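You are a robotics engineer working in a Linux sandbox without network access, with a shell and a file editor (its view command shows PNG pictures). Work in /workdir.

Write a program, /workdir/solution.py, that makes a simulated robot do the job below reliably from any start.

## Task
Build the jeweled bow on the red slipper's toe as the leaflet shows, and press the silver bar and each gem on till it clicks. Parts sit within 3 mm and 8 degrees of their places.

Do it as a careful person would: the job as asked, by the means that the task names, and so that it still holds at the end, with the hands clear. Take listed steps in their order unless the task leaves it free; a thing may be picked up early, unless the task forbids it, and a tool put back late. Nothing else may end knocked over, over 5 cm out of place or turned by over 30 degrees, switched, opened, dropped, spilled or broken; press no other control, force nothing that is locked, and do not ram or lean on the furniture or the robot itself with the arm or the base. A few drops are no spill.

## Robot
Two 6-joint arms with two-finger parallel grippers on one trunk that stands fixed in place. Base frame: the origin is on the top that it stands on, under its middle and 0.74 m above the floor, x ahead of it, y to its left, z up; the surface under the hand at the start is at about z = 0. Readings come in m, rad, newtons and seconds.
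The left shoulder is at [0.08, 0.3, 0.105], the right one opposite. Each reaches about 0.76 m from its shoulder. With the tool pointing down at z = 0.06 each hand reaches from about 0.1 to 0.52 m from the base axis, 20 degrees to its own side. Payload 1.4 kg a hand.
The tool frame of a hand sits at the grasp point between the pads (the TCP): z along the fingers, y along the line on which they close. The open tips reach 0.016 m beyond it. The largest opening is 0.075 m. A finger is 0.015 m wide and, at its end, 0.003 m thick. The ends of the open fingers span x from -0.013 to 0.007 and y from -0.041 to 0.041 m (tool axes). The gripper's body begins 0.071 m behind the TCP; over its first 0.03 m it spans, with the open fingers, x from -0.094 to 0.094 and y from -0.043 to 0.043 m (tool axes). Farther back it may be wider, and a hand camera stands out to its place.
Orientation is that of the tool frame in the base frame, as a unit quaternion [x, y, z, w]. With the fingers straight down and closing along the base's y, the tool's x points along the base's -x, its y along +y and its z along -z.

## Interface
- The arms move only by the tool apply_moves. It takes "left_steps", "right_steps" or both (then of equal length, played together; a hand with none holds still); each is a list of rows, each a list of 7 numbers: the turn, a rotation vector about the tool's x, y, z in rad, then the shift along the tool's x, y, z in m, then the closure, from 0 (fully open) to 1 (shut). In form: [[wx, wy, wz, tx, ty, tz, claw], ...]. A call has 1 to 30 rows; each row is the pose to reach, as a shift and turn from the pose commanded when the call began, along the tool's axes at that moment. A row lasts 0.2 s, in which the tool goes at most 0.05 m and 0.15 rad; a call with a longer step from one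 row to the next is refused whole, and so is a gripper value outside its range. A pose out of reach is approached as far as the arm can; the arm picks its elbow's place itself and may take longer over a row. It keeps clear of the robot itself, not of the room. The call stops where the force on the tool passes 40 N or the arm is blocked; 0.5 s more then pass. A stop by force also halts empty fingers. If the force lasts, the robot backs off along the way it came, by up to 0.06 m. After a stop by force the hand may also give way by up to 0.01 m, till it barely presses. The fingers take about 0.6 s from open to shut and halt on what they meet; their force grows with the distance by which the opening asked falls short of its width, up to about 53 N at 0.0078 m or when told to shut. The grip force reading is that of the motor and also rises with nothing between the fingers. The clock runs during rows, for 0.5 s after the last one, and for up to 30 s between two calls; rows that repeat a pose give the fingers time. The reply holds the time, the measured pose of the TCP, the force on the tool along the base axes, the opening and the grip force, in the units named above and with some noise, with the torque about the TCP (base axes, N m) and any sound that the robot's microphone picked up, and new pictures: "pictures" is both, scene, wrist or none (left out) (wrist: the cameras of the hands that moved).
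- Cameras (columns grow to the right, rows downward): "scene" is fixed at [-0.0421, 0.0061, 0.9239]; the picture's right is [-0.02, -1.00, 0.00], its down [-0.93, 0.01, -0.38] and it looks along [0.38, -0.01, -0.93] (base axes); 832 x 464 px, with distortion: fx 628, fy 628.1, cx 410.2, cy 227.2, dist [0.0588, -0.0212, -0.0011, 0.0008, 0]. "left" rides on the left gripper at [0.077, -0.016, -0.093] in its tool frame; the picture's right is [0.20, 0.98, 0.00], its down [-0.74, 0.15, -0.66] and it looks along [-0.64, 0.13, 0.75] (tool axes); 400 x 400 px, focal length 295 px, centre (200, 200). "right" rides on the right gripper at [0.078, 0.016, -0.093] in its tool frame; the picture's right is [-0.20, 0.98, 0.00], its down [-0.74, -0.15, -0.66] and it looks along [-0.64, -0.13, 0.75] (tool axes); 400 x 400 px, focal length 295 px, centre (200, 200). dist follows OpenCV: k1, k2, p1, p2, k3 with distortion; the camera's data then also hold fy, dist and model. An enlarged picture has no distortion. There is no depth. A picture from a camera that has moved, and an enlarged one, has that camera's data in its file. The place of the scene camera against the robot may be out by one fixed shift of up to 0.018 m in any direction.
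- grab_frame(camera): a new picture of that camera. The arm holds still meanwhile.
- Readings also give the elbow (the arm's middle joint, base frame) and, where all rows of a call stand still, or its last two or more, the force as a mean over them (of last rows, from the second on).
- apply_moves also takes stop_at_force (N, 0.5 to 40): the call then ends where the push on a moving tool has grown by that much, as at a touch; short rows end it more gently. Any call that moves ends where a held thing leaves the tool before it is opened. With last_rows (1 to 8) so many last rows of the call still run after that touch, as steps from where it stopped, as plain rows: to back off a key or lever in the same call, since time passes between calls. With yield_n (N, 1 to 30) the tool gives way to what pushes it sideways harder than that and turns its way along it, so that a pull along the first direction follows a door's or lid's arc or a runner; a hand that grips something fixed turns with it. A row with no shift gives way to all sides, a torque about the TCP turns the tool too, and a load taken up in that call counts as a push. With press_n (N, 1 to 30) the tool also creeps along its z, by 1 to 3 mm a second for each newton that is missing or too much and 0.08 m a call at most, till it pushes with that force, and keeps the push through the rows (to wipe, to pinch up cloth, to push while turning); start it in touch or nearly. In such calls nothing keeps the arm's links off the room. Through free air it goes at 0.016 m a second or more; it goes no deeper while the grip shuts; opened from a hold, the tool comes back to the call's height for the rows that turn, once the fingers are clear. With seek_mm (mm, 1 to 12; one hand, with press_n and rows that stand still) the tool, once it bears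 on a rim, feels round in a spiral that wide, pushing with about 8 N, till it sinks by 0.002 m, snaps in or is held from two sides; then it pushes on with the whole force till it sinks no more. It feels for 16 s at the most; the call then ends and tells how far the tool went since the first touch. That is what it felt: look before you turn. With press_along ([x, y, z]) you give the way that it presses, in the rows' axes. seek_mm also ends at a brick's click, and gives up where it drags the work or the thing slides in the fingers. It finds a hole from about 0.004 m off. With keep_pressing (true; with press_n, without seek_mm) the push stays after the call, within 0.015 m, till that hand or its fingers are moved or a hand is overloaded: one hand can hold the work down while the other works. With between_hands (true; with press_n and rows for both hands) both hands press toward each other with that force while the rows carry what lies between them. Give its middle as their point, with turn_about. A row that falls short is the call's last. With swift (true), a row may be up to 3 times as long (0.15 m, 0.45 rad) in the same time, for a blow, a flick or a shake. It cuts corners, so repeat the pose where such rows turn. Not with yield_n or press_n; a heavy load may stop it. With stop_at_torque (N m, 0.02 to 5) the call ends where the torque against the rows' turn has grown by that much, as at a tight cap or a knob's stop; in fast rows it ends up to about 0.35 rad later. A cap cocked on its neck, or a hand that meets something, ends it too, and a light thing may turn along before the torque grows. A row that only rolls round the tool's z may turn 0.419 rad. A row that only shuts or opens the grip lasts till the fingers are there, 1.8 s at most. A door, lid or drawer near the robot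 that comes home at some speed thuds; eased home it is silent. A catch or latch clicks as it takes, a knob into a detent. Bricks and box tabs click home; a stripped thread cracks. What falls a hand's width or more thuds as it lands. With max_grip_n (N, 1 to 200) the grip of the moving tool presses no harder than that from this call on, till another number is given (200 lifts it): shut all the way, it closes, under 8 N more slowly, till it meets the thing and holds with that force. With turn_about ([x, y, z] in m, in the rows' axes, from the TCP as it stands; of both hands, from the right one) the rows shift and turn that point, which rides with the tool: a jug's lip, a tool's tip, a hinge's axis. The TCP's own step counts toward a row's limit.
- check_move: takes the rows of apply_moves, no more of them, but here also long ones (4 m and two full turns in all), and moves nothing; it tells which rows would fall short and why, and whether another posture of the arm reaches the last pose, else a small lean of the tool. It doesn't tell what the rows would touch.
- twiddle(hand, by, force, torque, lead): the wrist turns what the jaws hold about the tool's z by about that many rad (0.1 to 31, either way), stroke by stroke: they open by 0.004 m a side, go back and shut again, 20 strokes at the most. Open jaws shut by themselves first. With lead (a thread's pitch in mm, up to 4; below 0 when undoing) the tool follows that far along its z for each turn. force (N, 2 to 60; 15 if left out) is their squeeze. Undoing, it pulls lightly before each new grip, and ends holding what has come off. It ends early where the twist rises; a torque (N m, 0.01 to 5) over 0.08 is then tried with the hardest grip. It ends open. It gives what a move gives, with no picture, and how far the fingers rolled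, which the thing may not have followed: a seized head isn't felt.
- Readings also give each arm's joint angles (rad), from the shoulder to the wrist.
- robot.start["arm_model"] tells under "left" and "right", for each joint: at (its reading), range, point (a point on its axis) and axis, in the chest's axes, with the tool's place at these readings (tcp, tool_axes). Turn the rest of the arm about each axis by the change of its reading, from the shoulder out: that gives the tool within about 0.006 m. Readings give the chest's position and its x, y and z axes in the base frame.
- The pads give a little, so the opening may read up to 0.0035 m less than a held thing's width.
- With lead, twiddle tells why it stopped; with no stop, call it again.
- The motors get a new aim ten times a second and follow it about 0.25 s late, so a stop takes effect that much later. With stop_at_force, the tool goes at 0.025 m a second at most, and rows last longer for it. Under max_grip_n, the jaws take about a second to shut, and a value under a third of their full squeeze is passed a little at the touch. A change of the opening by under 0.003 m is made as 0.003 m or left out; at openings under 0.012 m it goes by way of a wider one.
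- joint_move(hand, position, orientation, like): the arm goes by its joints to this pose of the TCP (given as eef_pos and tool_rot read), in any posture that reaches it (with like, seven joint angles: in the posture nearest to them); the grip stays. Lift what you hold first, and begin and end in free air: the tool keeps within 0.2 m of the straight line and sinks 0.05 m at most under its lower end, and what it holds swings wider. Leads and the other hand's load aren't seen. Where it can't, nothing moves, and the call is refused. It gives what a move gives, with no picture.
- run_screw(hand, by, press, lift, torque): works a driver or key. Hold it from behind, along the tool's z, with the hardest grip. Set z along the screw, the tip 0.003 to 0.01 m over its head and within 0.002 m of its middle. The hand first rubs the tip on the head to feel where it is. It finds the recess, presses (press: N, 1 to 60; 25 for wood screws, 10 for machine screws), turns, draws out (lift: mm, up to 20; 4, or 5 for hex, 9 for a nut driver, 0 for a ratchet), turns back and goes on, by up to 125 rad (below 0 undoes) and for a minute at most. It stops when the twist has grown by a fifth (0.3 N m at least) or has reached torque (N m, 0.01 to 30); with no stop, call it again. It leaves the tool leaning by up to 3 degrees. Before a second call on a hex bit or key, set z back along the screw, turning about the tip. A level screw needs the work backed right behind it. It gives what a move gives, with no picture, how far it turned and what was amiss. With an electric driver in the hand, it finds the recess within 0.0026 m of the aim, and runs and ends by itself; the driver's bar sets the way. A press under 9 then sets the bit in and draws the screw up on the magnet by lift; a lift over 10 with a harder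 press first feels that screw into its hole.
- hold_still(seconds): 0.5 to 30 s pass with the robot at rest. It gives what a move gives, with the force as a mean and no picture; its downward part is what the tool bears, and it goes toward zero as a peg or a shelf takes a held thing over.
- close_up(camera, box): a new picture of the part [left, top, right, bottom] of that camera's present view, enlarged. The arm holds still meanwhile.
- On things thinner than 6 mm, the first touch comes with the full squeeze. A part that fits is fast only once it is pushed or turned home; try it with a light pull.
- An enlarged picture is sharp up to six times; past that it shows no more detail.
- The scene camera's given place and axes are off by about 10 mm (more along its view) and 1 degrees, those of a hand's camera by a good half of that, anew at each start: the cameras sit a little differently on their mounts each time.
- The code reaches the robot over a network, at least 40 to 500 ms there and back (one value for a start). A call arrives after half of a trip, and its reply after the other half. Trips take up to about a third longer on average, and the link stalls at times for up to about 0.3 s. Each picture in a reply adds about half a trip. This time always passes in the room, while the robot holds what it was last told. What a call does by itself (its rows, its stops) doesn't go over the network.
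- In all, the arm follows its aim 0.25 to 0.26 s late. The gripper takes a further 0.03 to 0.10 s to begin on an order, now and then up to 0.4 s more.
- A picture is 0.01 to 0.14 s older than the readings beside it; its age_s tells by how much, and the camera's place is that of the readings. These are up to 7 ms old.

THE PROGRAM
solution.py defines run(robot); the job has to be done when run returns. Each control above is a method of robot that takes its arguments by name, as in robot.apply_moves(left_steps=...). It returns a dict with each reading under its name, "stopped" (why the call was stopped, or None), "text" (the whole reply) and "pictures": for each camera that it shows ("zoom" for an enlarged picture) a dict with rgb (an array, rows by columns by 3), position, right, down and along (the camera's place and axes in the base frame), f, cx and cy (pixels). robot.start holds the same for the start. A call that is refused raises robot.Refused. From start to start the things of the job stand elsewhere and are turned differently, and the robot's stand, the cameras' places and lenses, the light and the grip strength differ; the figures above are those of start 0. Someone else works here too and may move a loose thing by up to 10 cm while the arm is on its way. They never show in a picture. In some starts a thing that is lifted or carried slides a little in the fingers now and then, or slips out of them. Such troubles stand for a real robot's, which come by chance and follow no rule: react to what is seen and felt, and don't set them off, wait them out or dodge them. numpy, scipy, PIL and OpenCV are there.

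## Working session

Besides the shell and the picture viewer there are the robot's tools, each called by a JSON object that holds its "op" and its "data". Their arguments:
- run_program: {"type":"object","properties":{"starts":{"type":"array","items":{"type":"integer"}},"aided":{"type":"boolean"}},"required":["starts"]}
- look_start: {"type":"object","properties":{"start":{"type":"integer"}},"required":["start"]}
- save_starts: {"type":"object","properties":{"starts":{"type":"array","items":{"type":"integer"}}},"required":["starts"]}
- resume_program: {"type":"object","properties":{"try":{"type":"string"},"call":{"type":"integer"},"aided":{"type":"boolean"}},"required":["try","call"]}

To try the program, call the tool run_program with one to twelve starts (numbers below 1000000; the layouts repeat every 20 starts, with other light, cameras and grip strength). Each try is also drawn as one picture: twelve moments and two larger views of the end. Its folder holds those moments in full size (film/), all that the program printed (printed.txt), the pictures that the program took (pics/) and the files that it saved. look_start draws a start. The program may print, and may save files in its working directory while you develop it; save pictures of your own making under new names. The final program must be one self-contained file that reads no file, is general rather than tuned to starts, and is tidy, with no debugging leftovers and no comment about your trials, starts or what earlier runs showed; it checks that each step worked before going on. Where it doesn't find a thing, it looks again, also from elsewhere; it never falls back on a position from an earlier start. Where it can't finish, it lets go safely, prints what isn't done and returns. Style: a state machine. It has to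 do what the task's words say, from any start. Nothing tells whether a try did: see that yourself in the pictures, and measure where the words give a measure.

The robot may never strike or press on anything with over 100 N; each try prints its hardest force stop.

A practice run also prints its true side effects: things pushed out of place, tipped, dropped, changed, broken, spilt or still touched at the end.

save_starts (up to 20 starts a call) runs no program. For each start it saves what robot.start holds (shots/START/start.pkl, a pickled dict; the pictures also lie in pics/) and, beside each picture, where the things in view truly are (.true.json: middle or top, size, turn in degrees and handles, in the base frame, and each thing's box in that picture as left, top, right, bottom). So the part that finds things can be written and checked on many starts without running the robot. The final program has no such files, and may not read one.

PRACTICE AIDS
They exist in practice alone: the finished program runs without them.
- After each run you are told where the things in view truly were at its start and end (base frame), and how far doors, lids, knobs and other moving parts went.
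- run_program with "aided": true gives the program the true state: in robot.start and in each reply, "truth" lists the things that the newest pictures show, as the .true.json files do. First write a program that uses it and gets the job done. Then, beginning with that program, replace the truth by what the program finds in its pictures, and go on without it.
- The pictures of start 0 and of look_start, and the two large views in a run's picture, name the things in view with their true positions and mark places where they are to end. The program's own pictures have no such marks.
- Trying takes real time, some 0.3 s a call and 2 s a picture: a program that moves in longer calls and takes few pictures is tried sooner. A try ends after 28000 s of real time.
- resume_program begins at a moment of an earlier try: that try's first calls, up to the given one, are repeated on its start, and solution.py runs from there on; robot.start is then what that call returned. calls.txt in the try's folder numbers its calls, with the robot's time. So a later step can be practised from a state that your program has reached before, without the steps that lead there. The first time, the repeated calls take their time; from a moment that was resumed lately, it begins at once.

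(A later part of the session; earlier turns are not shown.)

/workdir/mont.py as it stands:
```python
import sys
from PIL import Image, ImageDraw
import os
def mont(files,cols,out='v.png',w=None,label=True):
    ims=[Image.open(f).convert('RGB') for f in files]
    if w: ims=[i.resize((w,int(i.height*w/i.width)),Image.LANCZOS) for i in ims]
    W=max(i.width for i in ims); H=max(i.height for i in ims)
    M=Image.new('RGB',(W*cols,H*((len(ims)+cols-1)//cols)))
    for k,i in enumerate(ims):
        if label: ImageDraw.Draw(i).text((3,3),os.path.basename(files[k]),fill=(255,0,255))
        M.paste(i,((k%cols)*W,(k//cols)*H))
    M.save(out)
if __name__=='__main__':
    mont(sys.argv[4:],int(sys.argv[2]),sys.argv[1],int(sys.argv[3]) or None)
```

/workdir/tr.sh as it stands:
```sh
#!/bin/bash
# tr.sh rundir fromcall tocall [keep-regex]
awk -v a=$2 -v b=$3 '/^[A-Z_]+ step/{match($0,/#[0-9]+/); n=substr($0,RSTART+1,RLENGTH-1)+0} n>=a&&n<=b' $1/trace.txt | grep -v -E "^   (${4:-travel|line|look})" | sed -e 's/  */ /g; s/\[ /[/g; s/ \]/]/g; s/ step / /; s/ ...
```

{"op": "run_program", "data": {"starts": [406,400,410,402,401,413,414,415,416,417,418,419], "aided": true}}

```text
start 406: the program ran to its end; ended at 637 s after 225 calls; force stops 0; side effects: none; picture: runs/028_start406/film.png
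truly, at the start (base frame, m): ribbon tail piece middle [0.245, 0.185, 0.023], turned -90.0 degrees; large bow middle [0.375, 0.25, 0.024], turned -90.0 degrees; small bow middle [0.385, -0.13, 0.023], turned -90.0 degrees; setting bar middle [0.26, 0.28, 0.024], turned 0.0 degrees; square gem middle [0.368, -0.052, 0.018], turned 178.0 degrees; round gem middle [0.192, -0.126, 0.018], turned -116.0 degrees; round gem middle [0.343, -0.196, 0.018], turned -43.0 degrees; round gem middle [0.182, -0.06, 0.006], turned 98.0 degrees; round gem middle [0.401, 0.167, 0.018], turned 60.0 degrees; bow leaflet middle [0.555, 0.119, 0.133], turned -91.0 degrees; flat glitter slipper middle [0.31, 0.06, 0.048], turned -90.0 degrees; bow work board middle [0.31, 0.06, 0.014], turned -90.0 degrees
truly, at the end (base frame, m): ribbon tail piece middle [0.227, 0.059, 0.064], turned -89.0 degrees; large bow middle [0.247, 0.059, 0.07], turned 91.0 degrees; small bow middle [0.247, 0.059, 0.077], turned -89.0 degrees; setting bar middle [0.247, 0.059, 0.085], turned -90.0 degrees; square gem middle [0.247, 0.059, 0.092], turned 180.0 degrees; round gem middle [0.247, 0.039, 0.092], turned -45.0 degrees; round gem middle [0.247, 0.078, 0.092], turned 15.0 degrees; round gem middle [0.247, 0.022, 0.092], turned -75.0 degrees; round gem middle [0.247, 0.096, 0.092], turned -15.0 degrees; flat glitter slipper middle [0.309, 0.06, 0.048], turned -89.0 degrees; bow work board middle [0.31, 0.06, 0.014], turned -90.0 degrees; bow leaflet middle [0.555, 0.119, 0.133], turned -91.0 degrees

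start 400: the program ran to its end; ended at 676 s after 268 calls; force stops 0; side effects: none; picture: runs/028_start400/film.png
truly, at the start (base frame, m): ribbon tail piece middle [0.295, 0.135, 0.023], turned -90.0 degrees; large bow middle [0.425, 0.2, 0.024], turned -90.0 degrees; small bow middle [0.435, -0.18, 0.023], turned -90.0 degrees; setting bar middle [0.31, 0.23, 0.024], turned 0.0 degrees; square gem middle [0.361, -0.061, 0.018], turned 27.0 degrees; round gem middle [0.225, -0.272, 0.006], turned -150.0 degrees; round gem middle [0.267, -0.159, 0.021], turned 159.0 degrees; round gem middle [0.477, -0.252, 0.018], turned -75.0 degrees; round gem middle [0.471, 0.075, 0.018], turned 159.0 degrees; bow leaflet middle [0.614, 0.104, 0.133], turned -86.0 degrees; flat glitter slipper middle [0.36, 0.01, 0.048], turned -90.0 degrees; bow work board middle [0.36, 0.01, 0.014], turned -90.0 degrees
truly, at the end (base frame, m): ribbon tail piece middle [0.278, 0.006, 0.064], turned -89.0 degrees; large bow middle [0.298, 0.006, 0.07], turned 91.0 degrees; small bow middle [0.298, 0.006, 0.077], turned -89.0 degrees; setting bar middle [0.298, 0.007, 0.085], turned 91.0 degrees; square gem middle [0.298, 0.007, 0.092], turned 2.0 degrees; round gem middle [0.298, 0.026, 0.092], turned -104.0 degrees; round gem middle [0.298, -0.013, 0.092], turned 166.0 degrees; round gem middle [0.299, -0.03, 0.092], turned -45.0 degrees; round gem middle [0.298, 0.044, 0.092], turned -14.0 degrees; flat glitter slipper middle [0.36, 0.008, 0.048], turned -89.0 degrees; bow work board middle [0.36, 0.01, 0.014], turned -90.0 degrees; bow leaflet middle [0.614, 0.104, 0.133], turned -86.0 degrees
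Setback: the left arm was stopped: stopped in row 11 (left hand): the held thing left the tool; the commanded pose is now the measured one
Setback: the hand did not get the silver bar

start 410: the program ran to its end; ended at 617 s after 234 calls; force stops 0; side effects: none; picture: runs/028_start410/film.png
truly, at the start (base frame, m): ribbon tail piece middle [0.295, 0.335, 0.023], turned -90.0 degrees; large bow middle [0.425, 0.4, 0.024], turned -90.0 degrees; small bow middle [0.435, 0.02, 0.023], turned -90.0 degrees; setting bar middle [0.31, 0.43, 0.024], turned 0.0 degrees; square gem middle [0.396, 0.102, 0.018], turned 90.0 degrees; round gem middle [0.439, -0.069, 0.018], turned 4.0 degrees; round gem middle [0.313, 0.103, 0.021], turned -117.0 degrees; flat glitter slipper middle [0.36, 0.21, 0.048], turned -90.0 degrees; bow work board middle [0.36, 0.21, 0.014], turned -90.0 degrees; bow leaflet middle [0.621, 0.251, 0.133], turned -92.0 degrees
truly, at the end (base frame, m): ribbon tail piece middle [0.279, 0.211, 0.064], turned -91.0 degrees; large bow middle [0.299, 0.21, 0.07], turned -91.0 degrees; small bow middle [0.299, 0.21, 0.077], turned -91.0 degrees; setting bar middle [0.298, 0.21, 0.085], turned -91.0 degrees; square gem middle [0.298, 0.21, 0.092], turned 88.0 degrees; round gem middle [0.299, 0.23, 0.092], turned 14.0 degrees; round gem middle [0.298, 0.191, 0.092], turned 44.0 degrees; round gem middle [0.298, 0.173, 0.092], turned -17.0 degrees; round gem middle [0.299, 0.247, 0.092], turned 44.0 degrees; flat glitter slipper middle [0.36, 0.209, 0.048], turned -91.0 degrees; bow work board middle [0.36, 0.21, 0.014], turned -90.0 degrees; bow leaflet middle [0.621, 0.251, 0.133], turned -92.0 degrees

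start 402: the program ran to its end; ended at 545 s after 234 calls; force stops 0; side effects: none; picture: runs/028_start402/film.png
truly, at the start (base frame, m): ribbon tail piece middle [0.295, 0.335, 0.023], turned -90.0 degrees; large bow middle [0.425, 0.4, 0.024], turned -90.0 degrees; setting bar middle [0.31, 0.43, 0.024], turned 0.0 degrees; square gem middle [0.409, 0.286, 0.018], turned -69.0 degrees; round gem middle [0.293, -0.042, 0.021], turned -75.0 degrees; round gem middle [0.326, -0.066, 0.018], turned -170.0 degrees; round gem middle [0.233, -0.019, 0.006], turned -88.0 degrees; flat glitter slipper middle [0.36, 0.21, 0.048], turned -90.0 degrees; bow work board middle [0.36, 0.21, 0.014], turned -90.0 degrees; bow leaflet middle [0.607, 0.225, 0.133], turned -86.0 degrees
truly, at the end (base frame, m): ribbon tail piece middle [0.277, 0.213, 0.064], turned -91.0 degrees; large bow middle [0.297, 0.212, 0.07], turned -91.0 degrees; small bow middle [0.297, 0.212, 0.077], turned -91.0 degrees; setting bar middle [0.297, 0.212, 0.085], turned -91.0 degrees; square gem middle [0.297, 0.212, 0.092], turned -1.0 degrees; round gem middle [0.297, 0.193, 0.092], turned -77.0 degrees; round gem middle [0.298, 0.232, 0.092], turned -105.0 degrees; round gem middle [0.298, 0.249, 0.092], turned -166.0 degrees; round gem middle [0.297, 0.175, 0.092], turned -166.0 degrees; flat glitter slipper middle [0.359, 0.211, 0.048], turned -92.0 degrees; bow work board middle [0.36, 0.21, 0.014], turned -90.0 degrees; bow leaflet middle [0.607, 0.225, 0.133], turned -86.0 degrees

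start 401: the program ran to its end; ended at 640 s after 275 calls; force stops 0; side effects: none; picture: runs/028_start401/film.png
truly, at the start (base frame, m): ribbon tail piece middle [0.295, 0.285, 0.023], turned -90.0 degrees; large bow middle [0.425, 0.35, 0.024], turned -90.0 degrees; small bow middle [0.435, -0.03, 0.023], turned -90.0 degrees; setting bar middle [0.31, 0.38, 0.024], turned 0.0 degrees; square gem middle [0.464, 0.072, 0.018], turned -28.0 degrees; round gem middle [0.374, -0.11, 0.018], turned 36.0 degrees; round gem middle [0.256, -0.074, 0.021], turned 160.0 degrees; round gem middle [0.232, -0.037, 0.006], turned -79.0 degrees; round gem middle [0.376, 0.034, 0.018], turned 90.0 degrees; flat glitter slipper middle [0.36, 0.16, 0.048], turned -90.0 degrees; bow work board middle [0.36, 0.16, 0.014], turned -90.0 degrees; bow leaflet middle [0.611, 0.13, 0.133], turned -92.0 degrees
truly, at the end (base frame, m): ribbon tail piece middle [0.278, 0.158, 0.064], turned -89.0 degrees; large bow middle [0.298, 0.158, 0.07], turned 91.0 degrees; small bow middle [0.298, 0.158, 0.077], turned -90.0 degrees; setting bar middle [0.298, 0.158, 0.085], turned -90.0 degrees; square gem middle [0.298, 0.158, 0.092], turned -91.0 degrees; round gem middle [0.298, 0.139, 0.092], turned -16.0 degrees; round gem middle [0.298, 0.178, 0.092], turned 45.0 degrees; round gem middle [0.298, 0.121, 0.092], turned -106.0 degrees; round gem middle [0.298, 0.195, 0.092], turned -105.0 degrees; flat glitter slipper middle [0.36, 0.159, 0.048], turned -89.0 degrees; bow work board middle [0.36, 0.16, 0.014], turned -90.0 degrees; bow leaflet middle [0.611, 0.13, 0.133], turned -92.0 degrees

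start 413: the program ran to its end; ended at 748 s after 274 calls; force stops 0; side effects: none; picture: runs/028_start413/film.png
truly, at the start (base frame, m): ribbon tail piece middle [0.295, 0.335, 0.023], turned -90.0 degrees; large bow middle [0.425, 0.4, 0.024], turned -90.0 degrees; small bow middle [0.435, 0.02, 0.023], turned -90.0 degrees; setting bar middle [0.31, 0.43, 0.024], turned 0.0 degrees; square gem middle [0.351, 0.031, 0.021], turned 41.0 degrees; round gem middle [0.389, -0.025, 0.018], turned -8.0 degrees; round gem middle [0.402, -0.129, 0.006], turned 6.0 degrees; round gem middle [0.225, -0.061, 0.006], turned 57.0 degrees; round gem middle [0.511, 0.123, 0.007], turned 127.0 degrees; flat glitter slipper middle [0.36, 0.21, 0.048], turned -90.0 degrees; bow work board middle [0.36, 0.21, 0.014], turned -90.0 degrees; bow leaflet middle [0.615, 0.158, 0.133], turned -91.0 degrees
truly, at the end (base frame, m): ribbon tail piece middle [0.28, 0.212, 0.064], turned -90.0 degrees; large bow middle [0.3, 0.211, 0.07], turned -90.0 degrees; small bow middle [0.3, 0.211, 0.077], turned -90.0 degrees; setting bar middle [0.299, 0.211, 0.085], turned -91.0 degrees; square gem middle [0.299, 0.211, 0.092], turned 90.0 degrees; round gem middle [0.299, 0.192, 0.092], turned -166.0 degrees; round gem middle [0.299, 0.231, 0.092], turned -49.0 degrees; round gem middle [0.299, 0.174, 0.092], turned 134.0 degrees; round gem middle [0.3, 0.248, 0.092], turned -76.0 degrees; flat glitter slipper middle [0.361, 0.211, 0.048], turned -90.0 degrees; bow work board middle [0.36, 0.21, 0.014], turned -90.0 degrees; bow leaflet middle [0.615, 0.158, 0.133], turned -91.0 degrees

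start 414: the program ran to its end; ended at 413 s after 187 calls; force stops 0; side effects: none; picture: runs/028_start414/film.png
truly, at the start (base frame, m): ribbon tail piece middle [0.295, 0.385, 0.023], turned -90.0 degrees; large bow middle [0.425, 0.45, 0.024], turned -90.0 degrees; small bow middle [0.435, 0.07, 0.023], turned -90.0 degrees; setting bar middle [0.31, 0.48, 0.024], turned 0.0 degrees; square gem middle [0.381, 0.101, 0.018], turned -11.0 degrees; round gem middle [0.292, 0.179, 0.018], turned -29.0 degrees; round gem middle [0.28, 0.017, 0.021], turned 87.0 degrees; round gem middle [0.45, -0.001, 0.018], turned -1.0 degrees; round gem middle [0.413, 0.358, 0.018], turned 12.0 degrees; flat glitter slipper middle [0.36, 0.26, 0.048], turned -90.0 degrees; bow work board middle [0.36, 0.26, 0.014], turned -90.0 degrees; bow leaflet middle [0.601, 0.294, 0.133], turned -91.0 degrees
truly, at the end (base frame, m): ribbon tail piece middle [0.275, 0.263, 0.064], turned -92.0 degrees; large bow middle [0.295, 0.262, 0.07], turned -92.0 degrees; small bow middle [0.295, 0.262, 0.077], turned -92.0 degrees; setting bar middle [0.295, 0.262, 0.085], turned -92.0 degrees; square gem middle [0.295, 0.262, 0.092], turned -92.0 degrees; round gem middle [0.295, 0.282, 0.092], turned 133.0 degrees; round gem middle [0.294, 0.243, 0.092], turned 102.0 degrees; round gem middle [0.293, 0.225, 0.092], turned 13.0 degrees; round gem middle [0.296, 0.299, 0.092], turned 13.0 degrees; flat glitter slipper middle [0.357, 0.26, 0.048], turned -92.0 degrees; bow work board middle [0.36, 0.26, 0.014], turned -90.0 degrees; bow leaflet middle [0.601, 0.294, 0.133], turned -91.0 degrees

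start 415: the program ran to its end; ended at 742 s after 326 calls; force stops 0; side effects: none; picture: runs/028_start415/film.png
truly, at the start (base frame, m): ribbon tail piece middle [0.245, 0.435, 0.023], turned -90.0 degrees; large bow middle [0.375, 0.5, 0.024], turned -90.0 degrees; small bow middle [0.385, 0.12, 0.023], turned -90.0 degrees; setting bar middle [0.26, 0.53, 0.024], turned 0.0 degrees; square gem middle [0.458, 0.251, 0.006], turned 177.0 degrees; round gem middle [0.201, 0.178, 0.02], turned -109.0 degrees; round gem middle [0.211, 0.219, 0.02], turned -82.0 degrees; round gem middle [0.237, 0.107, 0.021], turned -109.0 degrees; round gem middle [0.451, 0.481, 0.006], turned 75.0 degrees; flat glitter slipper middle [0.31, 0.31, 0.048], turned -90.0 degrees; bow work board middle [0.31, 0.31, 0.014], turned -90.0 degrees
truly, at the end (base frame, m): ribbon tail piece middle [0.228, 0.309, 0.064], turned -90.0 degrees; large bow middle [0.248, 0.308, 0.07], turned -90.0 degrees; small bow middle [0.248, 0.308, 0.077], turned -90.0 degrees; setting bar middle [0.248, 0.308, 0.085], turned -90.0 degrees; square gem middle [0.248, 0.308, 0.092], turned 0.0 degrees; round gem middle [0.248, 0.328, 0.092], turned 16.0 degrees; round gem middle [0.248, 0.289, 0.092], turned -105.0 degrees; round gem middle [0.248, 0.271, 0.092], turned 105.0 degrees; round gem middle [0.248, 0.345, 0.092], turned -74.0 degrees; flat glitter slipper middle [0.31, 0.309, 0.048], turned -89.0 degrees; bow work board middle [0.31, 0.31, 0.014], turned -90.0 degrees

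start 416: the program ran to its end; ended at 618 s after 279 calls; force stops 0; side effects: none; picture: runs/028_start416/film.png
truly, at the start (base frame, m): ribbon tail piece middle [0.195, 0.385, 0.023], turned -90.0 degrees; large bow middle [0.325, 0.45, 0.024], turned -90.0 degrees; small bow middle [0.335, 0.07, 0.023], turned -90.0 degrees; setting bar middle [0.21, 0.48, 0.024], turned 0.0 degrees; square gem middle [0.234, 0.128, 0.021], turned 143.0 degrees; round gem middle [0.148, 0.005, 0.018], turned 55.0 degrees; round gem middle [0.165, 0.058, 0.021], turned 165.0 degrees; round gem middle [0.322, -0.003, 0.018], turned -25.0 degrees; round gem middle [0.249, 0.349, 0.018], turned -149.0 degrees; flat glitter slipper middle [0.26, 0.26, 0.048], turned -90.0 degrees; bow work board middle [0.26, 0.26, 0.014], turned -90.0 degrees
truly, at the end (base frame, m): ribbon tail piece middle [0.179, 0.257, 0.064], turned -89.0 degrees; large bow middle [0.199, 0.257, 0.07], turned 91.0 degrees; small bow middle [0.199, 0.257, 0.077], turned -89.0 degrees; setting bar middle [0.199, 0.257, 0.085], turned -88.0 degrees; square gem middle [0.199, 0.257, 0.092], turned 91.0 degrees; round gem middle [0.199, 0.276, 0.092], turned 136.0 degrees; round gem middle [0.2, 0.237, 0.092], turned -133.0 degrees; round gem middle [0.2, 0.22, 0.092], turned -13.0 degrees; round gem middle [0.198, 0.294, 0.092], turned 107.0 degrees; flat glitter slipper middle [0.261, 0.258, 0.048], turned -89.0 degrees; bow work board middle [0.26, 0.26, 0.014], turned -90.0 degrees
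Setback: the left arm has no free way
Setback: the blue gem does not go into its seat

start 417: the program ran to its end; ended at 495 s after 217 calls; force stops 0; side effects: none; picture: runs/028_start417/film.png
truly, at the start (base frame, m): ribbon tail piece middle [0.295, 0.435, 0.023], turned -90.0 degrees; large bow middle [0.425, 0.5, 0.024], turned -90.0 degrees; small bow middle [0.435, 0.12, 0.023], turned -90.0 degrees; setting bar middle [0.31, 0.53, 0.024], turned 0.0 degrees; square gem middle [0.331, 0.228, 0.018], turned 46.0 degrees; round gem middle [0.426, -0.025, 0.006], turned 43.0 degrees; round gem middle [0.257, 0.172, 0.021], turned -114.0 degrees; round gem middle [0.373, 0.008, 0.006], turned 135.0 degrees; round gem middle [0.365, 0.384, 0.018], turned -128.0 degrees; flat glitter slipper middle [0.36, 0.31, 0.048], turned -90.0 degrees; bow work board middle [0.36, 0.31, 0.014], turned -90.0 degrees
truly, at the end (base frame, m): ribbon tail piece middle [0.276, 0.312, 0.064], turned -91.0 degrees; large bow middle [0.296, 0.312, 0.07], turned -91.0 degrees; small bow middle [0.296, 0.312, 0.077], turned -91.0 degrees; setting bar middle [0.296, 0.312, 0.085], turned -91.0 degrees; square gem middle [0.296, 0.312, 0.092], turned -1.0 degrees; round gem middle [0.296, 0.292, 0.092], turned 104.0 degrees; round gem middle [0.297, 0.331, 0.092], turned -47.0 degrees; round gem middle [0.295, 0.275, 0.092], turned 43.0 degrees; round gem middle [0.297, 0.349, 0.092], turned -77.0 degrees; flat glitter slipper middle [0.358, 0.31, 0.048], turned -91.0 degrees; bow work board middle [0.36, 0.31, 0.014], turned -90.0 degrees

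start 418: the program ran to its end; ended at 452 s after 191 calls; force stops 0; side effects: none; picture: runs/028_start418/film.png
truly, at the start (base frame, m): ribbon tail piece middle [0.245, 0.285, 0.023], turned -90.0 degrees; large bow middle [0.375, 0.35, 0.024], turned -90.0 degrees; small bow middle [0.385, -0.03, 0.023], turned -90.0 degrees; setting bar middle [0.26, 0.38, 0.024], turned 0.0 degrees; square gem middle [0.361, 0.073, 0.018], turned -108.0 degrees; round gem middle [0.193, -0.02, 0.018], turned 57.0 degrees; round gem middle [0.235, -0.058, 0.021], turned 127.0 degrees; round gem middle [0.261, -0.103, 0.018], turned 77.0 degrees; round gem middle [0.427, 0.001, 0.018], turned 28.0 degrees; flat glitter slipper middle [0.31, 0.16, 0.048], turned -90.0 degrees; bow work board middle [0.31, 0.16, 0.014], turned -90.0 degrees; bow leaflet middle [0.571, 0.08, 0.133], turned -88.0 degrees
truly, at the end (base frame, m): ribbon tail piece middle [0.226, 0.161, 0.064], turned -92.0 degrees; large bow middle [0.246, 0.16, 0.07], turned 88.0 degrees; small bow middle [0.246, 0.16, 0.077], turned -92.0 degrees; setting bar middle [0.246, 0.16, 0.085], turned -92.0 degrees; square gem middle [0.246, 0.16, 0.092], turned 178.0 degrees; round gem middle [0.245, 0.141, 0.092], turned 44.0 degrees; round gem middle [0.246, 0.18, 0.092], turned -78.0 degrees; round gem middle [0.247, 0.197, 0.092], turned 134.0 degrees; round gem middle [0.245, 0.123, 0.092], turned -138.0 degrees; flat glitter slipper middle [0.308, 0.159, 0.048], turned -91.0 degrees; bow work board middle [0.31, 0.16, 0.014], turned -90.0 degrees; bow leaflet middle [0.571, 0.08, 0.133], turned -88.0 degrees

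start 419: the program ran to its end; ended at 358 s after 112 calls; force stops 0; side effects: none; picture: runs/028_start419/film.png
truly, at the start (base frame, m): ribbon tail piece middle [0.295, 0.335, 0.023], turned -90.0 degrees; large bow middle [0.425, 0.4, 0.024], turned -90.0 degrees; small bow middle [0.435, 0.02, 0.023], turned -90.0 degrees; setting bar middle [0.31, 0.43, 0.024], turned 0.0 degrees; round gem middle [0.413, 0.315, 0.018], turned -64.0 degrees; flat glitter slipper middle [0.36, 0.21, 0.048], turned -90.0 degrees; bow work board middle [0.36, 0.21, 0.014], turned -90.0 degrees; bow leaflet middle [0.606, 0.26, 0.133], turned -87.0 degrees
truly, at the end (base frame, m): ribbon tail piece middle [0.286, 0.268, 0.029], turned -65.0 degrees; large bow middle [0.425, 0.4, 0.024], turned -90.0 degrees; small bow middle [0.435, 0.02, 0.023], turned -90.0 degrees; setting bar middle [0.31, 0.43, 0.024], turned 0.0 degrees; round gem middle [0.346, -0.02, 0.021], turned -70.0 degrees; flat glitter slipper middle [0.35, 0.203, 0.057], turned -94.0 degrees; bow work board middle [0.36, 0.21, 0.014], turned -90.0 degrees; bow leaflet middle [0.606, 0.26, 0.133], turned -87.0 degrees
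Setback: the left camera does not show the board
Setback: the left camera does not show the board
Setback: the left camera does not show the board
Setback: no hand can take the ribbon where it lies
Setback: the ribbon does not lie in its seat
Setback: no hand can take the ribbon where it lies
Setback: no hand can take the ribbon where it lies
Setback: no hand can take the ribbon where it lies
Setback: no hand can take the ribbon where it lies
Setback: no hand can take the ribbon where it lies
Not done: the ribbon is not fitted
Not done: the large bow is not fitted
Not done: the small bow is not fitted
Not done: the silver bar is not fitted
Not done: the red gem is not fitted
Not done: the green gem is not fitted
Not done: the green gem is not fitted
Not done: the blue gem is not fitted
Not done: the blue gem is not fitted
```

```bash
cd /workdir; ./tr.sh runs/028_start419 0 62 xxx | cut -c1-200
```

```text
SURVEY 0 #0
 noticed green gem [26.1 -239.0 17.6]
 noticed green gem [69.9 -296.1 6.]
 noticed blue gem [-13.9 -217.0 20.9]
 noticed blue gem [51.4 103.2 17.6]
INSPECT 0 #4
 travel #7 l to [-77.6 -97.2 156.1] off [0.4 0.9 -0.0 -0.2 0.1 0.6] F [3.4 0.1 2.5] w 50.0 
 look o001 left 0.3 98 moved [0. 0. 0. 0. 0. 0.] NOT LOCATED
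 travel #8 l to [-47.8 35.6 141.6] off [1.1 -1.9 0.0 -0.3 0.2 -1.0] F [3.2 -0.4 1.4] w 50.0 
 look o002 left 0.3 66 moved [0. 0. 0. 0. 0. 0.] NOT LOCATED
 travel #9 l to [-46.9 -146.0 146.0] off [2.5 4.3 1.0 0.7 -1.4 0.1] F [0.5 1.5 1.5] w 50.0 
 look o003 left 0.3 88 moved [0. 0. 0. 0. 0. 0.] NOT LOCATED
 travel #10 l to [-19.6 -245.4 141.6] off [-2.7 2.1 -1.5 -0.1 0.5 0.6] F [-1.4 1.8 -0.7] w 50.0 
 look o004 left 0.3 93 moved [0. 0. 0. 0. 0. 0.] NOT LOCATED
 travel #11 l to [-69.3 -213.7 146.0] off [1.8 -0.6 -2.1 0.5 -0.5 -0.9] F [2.4 0. 1.1] w 50.0 
 look o005 left 0.2 60 moved [0. 0. 0. 0. 0. 0.] NOT LOCATED
 travel #12 l to [-7.4 -144.2 141.6] off [-2.9 2.7 -5.1 0.0 1.4 0.8] F [0. 0.6 -1.] w 50.0 
 look o006 left 0.3 78 moved [0. 0. 0. 0. 0. 0.] NOT LOCATED
 !! Trouble('the left camera does not show the board')
RECOVER 0 #12
LOCATE 0 #12
 travel #15 l to [-98.3 -117.7 150.7] off [3.2 -1.5 1.2 0.3 -0.5 -0.1] F [2.2 -2.7 1.6] w 50.4 
 look o007 left 0.3 94 moved [0. 0. 0. 0. 0. 0.] NOT LOCATED
 travel #16 l to [-24. 91.1 155.9] off [-1.9 -1.1 -0.9 0.1 -0.0 -0.6] F [-0.8 -2. -1.3] w 50.4 
 look o008 left 0.0 0 moved [0. 0. 0. 0. 0. 0.] NOT LOCATED
 travel #18 l to [-102.1 -203.5 150.7] off [0.0 -0.3 -0.1 -0.0 0.3 0.7] F [2.3 -1.2 1.4] w 50.4 
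 look o009 left 0.5 124 moved [0. 0. 0. 0. 0. 0.] NOT LOCATED
 travel #19 l to [59.5 -150.8 137.6] off [-3.1 -1.7 -0.6 0.6 -0.2 -0.9] F [-1. 0.1 -1.4] w 50.4 
 look o010 left 0.3 73 moved [0. 0. 0. 0. 0. 0.] NOT LOCATED
 travel #20 l to [-142.1 -263.5 150.7] off [2.8 -1.4 0.3 -0.4 0.1 0.9] F [2.9 -1.8 1.2] w 50.4 
 look o011 left 0.4 123 moved [0. 0. 0. 0. 0. 0.] NOT LOCATED
 travel #22 l to [34.7 -28.3 137.6] off [-0.8 -1.1 1.5 0.9 -0.5 -1.0] F [-0.2 -0.6 1.] w 50.4 
 look o012 left 0.2 65 moved [0. 0. 0. 0. 0. 0.] NOT LOCATED
 !! Trouble('the left camera does not show the board')
RECOVER 0 #22
LOCATE 0 #22
 travel #25 l to [-73.0 -70.7 153.6] off [2.8 2.3 0.8 -0.4 -0.4 0.5] F [1.4 4. 2.5] w 50.0 
 look o013 left 0.4 108 moved [0. 0. 0. 0. 0. 0.] NOT LOCATED
 travel #26 l to [-99.7 74.7 141.7] off [-1.2 -5. -2.7 -1.0 0.4 -0.] F [-1.6 -2.7 -2.5] w 50.0 
 look o014 left 0.3 95 moved [0. 0. 0. 0. 0. 0.] NOT LOCATED
 travel #27 l to [-66.3 -144.8 146.0] off [1.9 3.3 1.0 0.6 -0.9 -0.2] F [0. 1.3 1.1] w 50.0 
 look o015 left 0.3 83 moved [0. 0. 0. 0. 0. 0.] NOT LOCATED
 travel #28 l to [-7.4 -264.1 141.7] off [-0.0 1.9 0.0 -0.4 0.0 0.6] F [0.2 1.1 -0.2] w 50.0 
 look o016 left 0.2 51 moved [0. 0. 0. 0. 0. 0.] NOT LOCATED
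 travel #29 l to [-69.3 -213.6 146.0] off [-0.1 -0.4 -1.6 0.7 -0.1 -0.2] F [-0.7 -1.2 -0.7] w 50.0 
 look o017 left 0.2 66 moved [0. 0. 0. 0. 0. 0.] NOT LOCATED
 travel #30 l to [-7.4 -144.1 141.7] off [-3.6 2.9 -6.2 0.0 1.7 0.9] F [-0.5 0.4 -2.8] w 50.0 
 look o018 left 0.3 86 moved [0. 0. 0. 0. 0. 0.] NOT LOCATED
 !! Trouble('the left camera does not show the board')
RECOVER 0 #30
LOCATE 0 #30
 travel #33 l to [-98.5 -117.7 150.5] off [3.0 -1.1 1.1 0.3 -0.5 -0.3] F [0.8 -1.5 1.9] w 50.0 
 look o019 left 0.4 111 moved [0. 0. 0. 0. 0. 0.] NOT LOCATED
 travel #34 l to [-23.8 91.0 155.8] off [-1.6 -1.0 -0.8 0.1 0.1 -0.9] F [-2.1 -2.6 -3.] w 50.0 
 look o020 left 0.0 0 moved [0. 0. 0. 0. 0. 0.] NOT LOCATED
 travel #36 l to [-102.2 -203.5 150.5] off [0.9 0.4 0.6 -0.3 0.5 0.9] F [2.6 -0.2 2.5] w 50.0 
 look o021 left 0.5 147 moved [-36.7 103.9 1.6 1.9 1.4 -0.6] 
 travel #37 l to [44.6 -214.0 156.8] off [-3.6 -1.2 1.5 0.3 -0.6 -1.2] F [-5.2 2. -3.2] w 50.0 
 look o022 left 0.4 106 moved [0.0 -0. -0.0 0. 0. 0.] NOT LOCATED
 travel #39 l to [-81.6 -202.0 143.3] off [3.0 2.1 -2.3 0.7 0.4 0.7] F [3.8 -2.5 1.7] w 50.0 
 look o023 left 0.6 168 moved [0.9 8.6 -4.0 -0.1 -0.5 0.0] 
 travel #40 l to [-75.3 126. 107.4] off [2.3 -2.5 0.6 -0.5 0.3 -1.1] F [2.4 0.4 1.3] w 50.0 
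 look o024 left 0.2 59 moved [0.4 -0.1 -0.0 -0.0 0. -0.0] NOT LOCATED
 thing o025 ribbon 0.1 15 moved [-0.6 -4.5 -0. -0. -0. -0.0] at [-65.6 120.4 22.5] tilt 0 yaw -0
 hunt 1 1.0 [-66.4 77.7 17.6] z [0.0 0.0 1.] 0.5s
 thing o026 ribbon 0.9 223 moved [-0.6 0.2 1.9 1.3 -0.9 0.4] at [-67.1 77.7 19.2] tilt 1 yaw 0
 noticed red gem [47.8 178. 17.6]
 travel #43 l to [-64.3 87.7 104.2] off [1.8 4.0 0.8 0.4 -0.2 0.7] F [0.7 0.1 0.4] w 50.0 
 look o027 left 0.5 127 moved [-0.0 -0.0 -0. 0. 0. -0.] NOT LOCATED
 hunt 2 0.9 [-65.0 78.2 13.3] z [0.0 0.0 1.] 0.9s
 thing o028 ribbon 0.9 228 moved [-1.6 4.8 5.8 2.9 -0.6 0.0] at [-66.7 82.9 18.9] tilt 0 yaw 0
THINK 0 #44
 !! Trouble('no hand can take the ribbon where it lies')
RECOVER 0 #44
LOCATE 0 #44
 travel #45 l to [-62.2 88.2 98.3] off [-0.4 2.0 3.1 0.2 -0.2 0.5] F [1.3 0.9 1.3] w 50.0 
 look o029 left 0.5 128 moved [-0. -0. -0. 0. 0. -0.] NOT LOCATED
 hunt 1 1.0 [-66.0 82.6 17.8] z [0.0 0. 1.] 0.5s
 thing o030 ribbon 0.9 236 moved [-0.1 0.7 1.8 0.1 -0.6 -0.4] at [-66.2 83.6 19.5] tilt 0 yaw 0
 travel #47 l to [-76.5 84.6 104.4] off [0.3 -2.1 -0.1 -0.4 0.2 -1.1] F [3.4 0.3 1.5] w 50.0 
 look o031 left 0.3 79 moved [0. -0. -0. -0. 0. -0.] NOT LOCATED
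 hunt 2 0.9 [-64.7 79.3 14.1] z [0.0 -0.0 1.] 0.9s
 thing o032 ribbon 0.8 197 moved [-0.1 -0.8 2.9 -0.7 -0.6 0.5] at [-64.9 78.2 16.8] tilt 1 yaw 0
THINK 0 #48
 plan left cost 19.8 tool x [-0.8 0.4 -0.2] z [0.2 -0.1 -0.9] open 30 rest [-180.6 -231.9 1.] tilt 0 0.5s
APPROACH 0 #48
 travel #49 l to [-76.0 100.1 58.9] off [-0.4 0.8 1.1 0.3 0.2 0.5] F [2.4 -0.4 1.3] w 30.1 
 look o033 left 0.6 137 moved [4.1 10.1 3.3 0.7 -0.4 0.2] 
 hunt 3 0.7 [-63.9 80.3 14.6] z [-0.0 -0.0 1.] 1.4s
 thing o034 ribbon 0.5 125 moved [2.4 6.9 4.6 0.6 0.3 0.3] at [-61.5 87.2 19.3] tilt 3 yaw 2
PICK 0 #51
 settle #52 l to [-76.9 100.3 40.9] off [0.2 0.4 0.1 0.0 -0.1 0.1] F [-0.7 0.2 0.5] w 30.1 
 settle #53 l to [-76.7 100.8 29.] off [3.0 4.1 3.1 0.9 -0.9 0.1] F [-1.1 -0.4 1.] w 30.1 
 settle #54 l to [-76.9 100.3 40.9] off [-1.1 0.6 -0.3 -0.0 -0.0 0.1] F [-1.2 0.5 -0.8] w 30.1 
 settle #55 l to [-76.7 100.8 26.7] off [4.2 3.4 5.2 0.9 -1.1 0.1] F [-1.6 0.5 2.3] w 30.1 
 settle #56 l to [-76.9 100.3 40.9] off [-0.4 -0.6 -0.4 0.0 0.2 -0.0] F [-1.2 0.4 -1.5] w 30.1 
 settle #57 l to [-76.7 100.8 25.] off [4.3 3.3 7.1 0.9 -1.2 0.2] F [-1.9 0.7 5.3] w 30.1 
 line #59 l to [-70.4 107.8 62.2] off [-2.9 -0.4 -5.1 -0.2 0.8 -0.0] F [0.1 0.2 -2.3] w 19.2 
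SET_DOWN 0 #59
 travel #61 l to [-148.0 -217.6 50.0] off [3.0 1.1 4.3 -0.2 -0.7 0.6] F [-0.7 1.2 0.8] w 19.2 
 look o035 left 0.7 176 moved [-0.6 2.9 1.2 -0.0 0.4 -0.0] 
 held o036 0.7 174 moved [-0.6 0.1 -6.3 3.2 1.7 -2.1] at [-29.5 -3.7 21.4]
 settle #63 l to [-148.0 -217.6 14.1] off [0.1 -0.3 6.6 -0.3 -0.5 0.1] F [0.6 0.6 4.4] w 19.2 
 line #65 l to [-148.0 -217.6 50.0] off [-1.8 3.1 -6.6 0.8 0.1 0.0] F [0. -0.5 -2.3] w 30.4 
END 0 calls 112 pics 81 t 357.4 cpu 47 real 476
```

```bash
cd /workdir && ls runs/028_start419/ | head -40; python3 mont.py v.png 3 500 runs/028_start419/pics/000_scene.png $(ls runs/028_start419/o00[1-5]*)
```

```text
calls.txt
film
film.png
log.pkl
meas.pkl
o001_look.jpg
o002_look.jpg
o003_look.jpg
o004_look.jpg
o005_look.jpg
o006_look.jpg
o007_look.jpg
o008_look.jpg
o009_look.jpg
o010_look.jpg
o011_look.jpg
o012_look.jpg
o013_look.jpg
o014_look.jpg
o015_look.jpg
o016_look.jpg
o017_look.jpg
o018_look.jpg
o019_look.jpg
o020_look.jpg
o021_look.jpg
o022_look.jpg
o023_look.jpg
o024_look.jpg
o025_thing.jpg
o026_thing.jpg
o027_look.jpg
o028_thing.jpg
o029_look.jpg
o030_thing.jpg
o031_look.jpg
o032_thing.jpg
o033_look.jpg
o034_thing.jpg
o035_look.jpg
```

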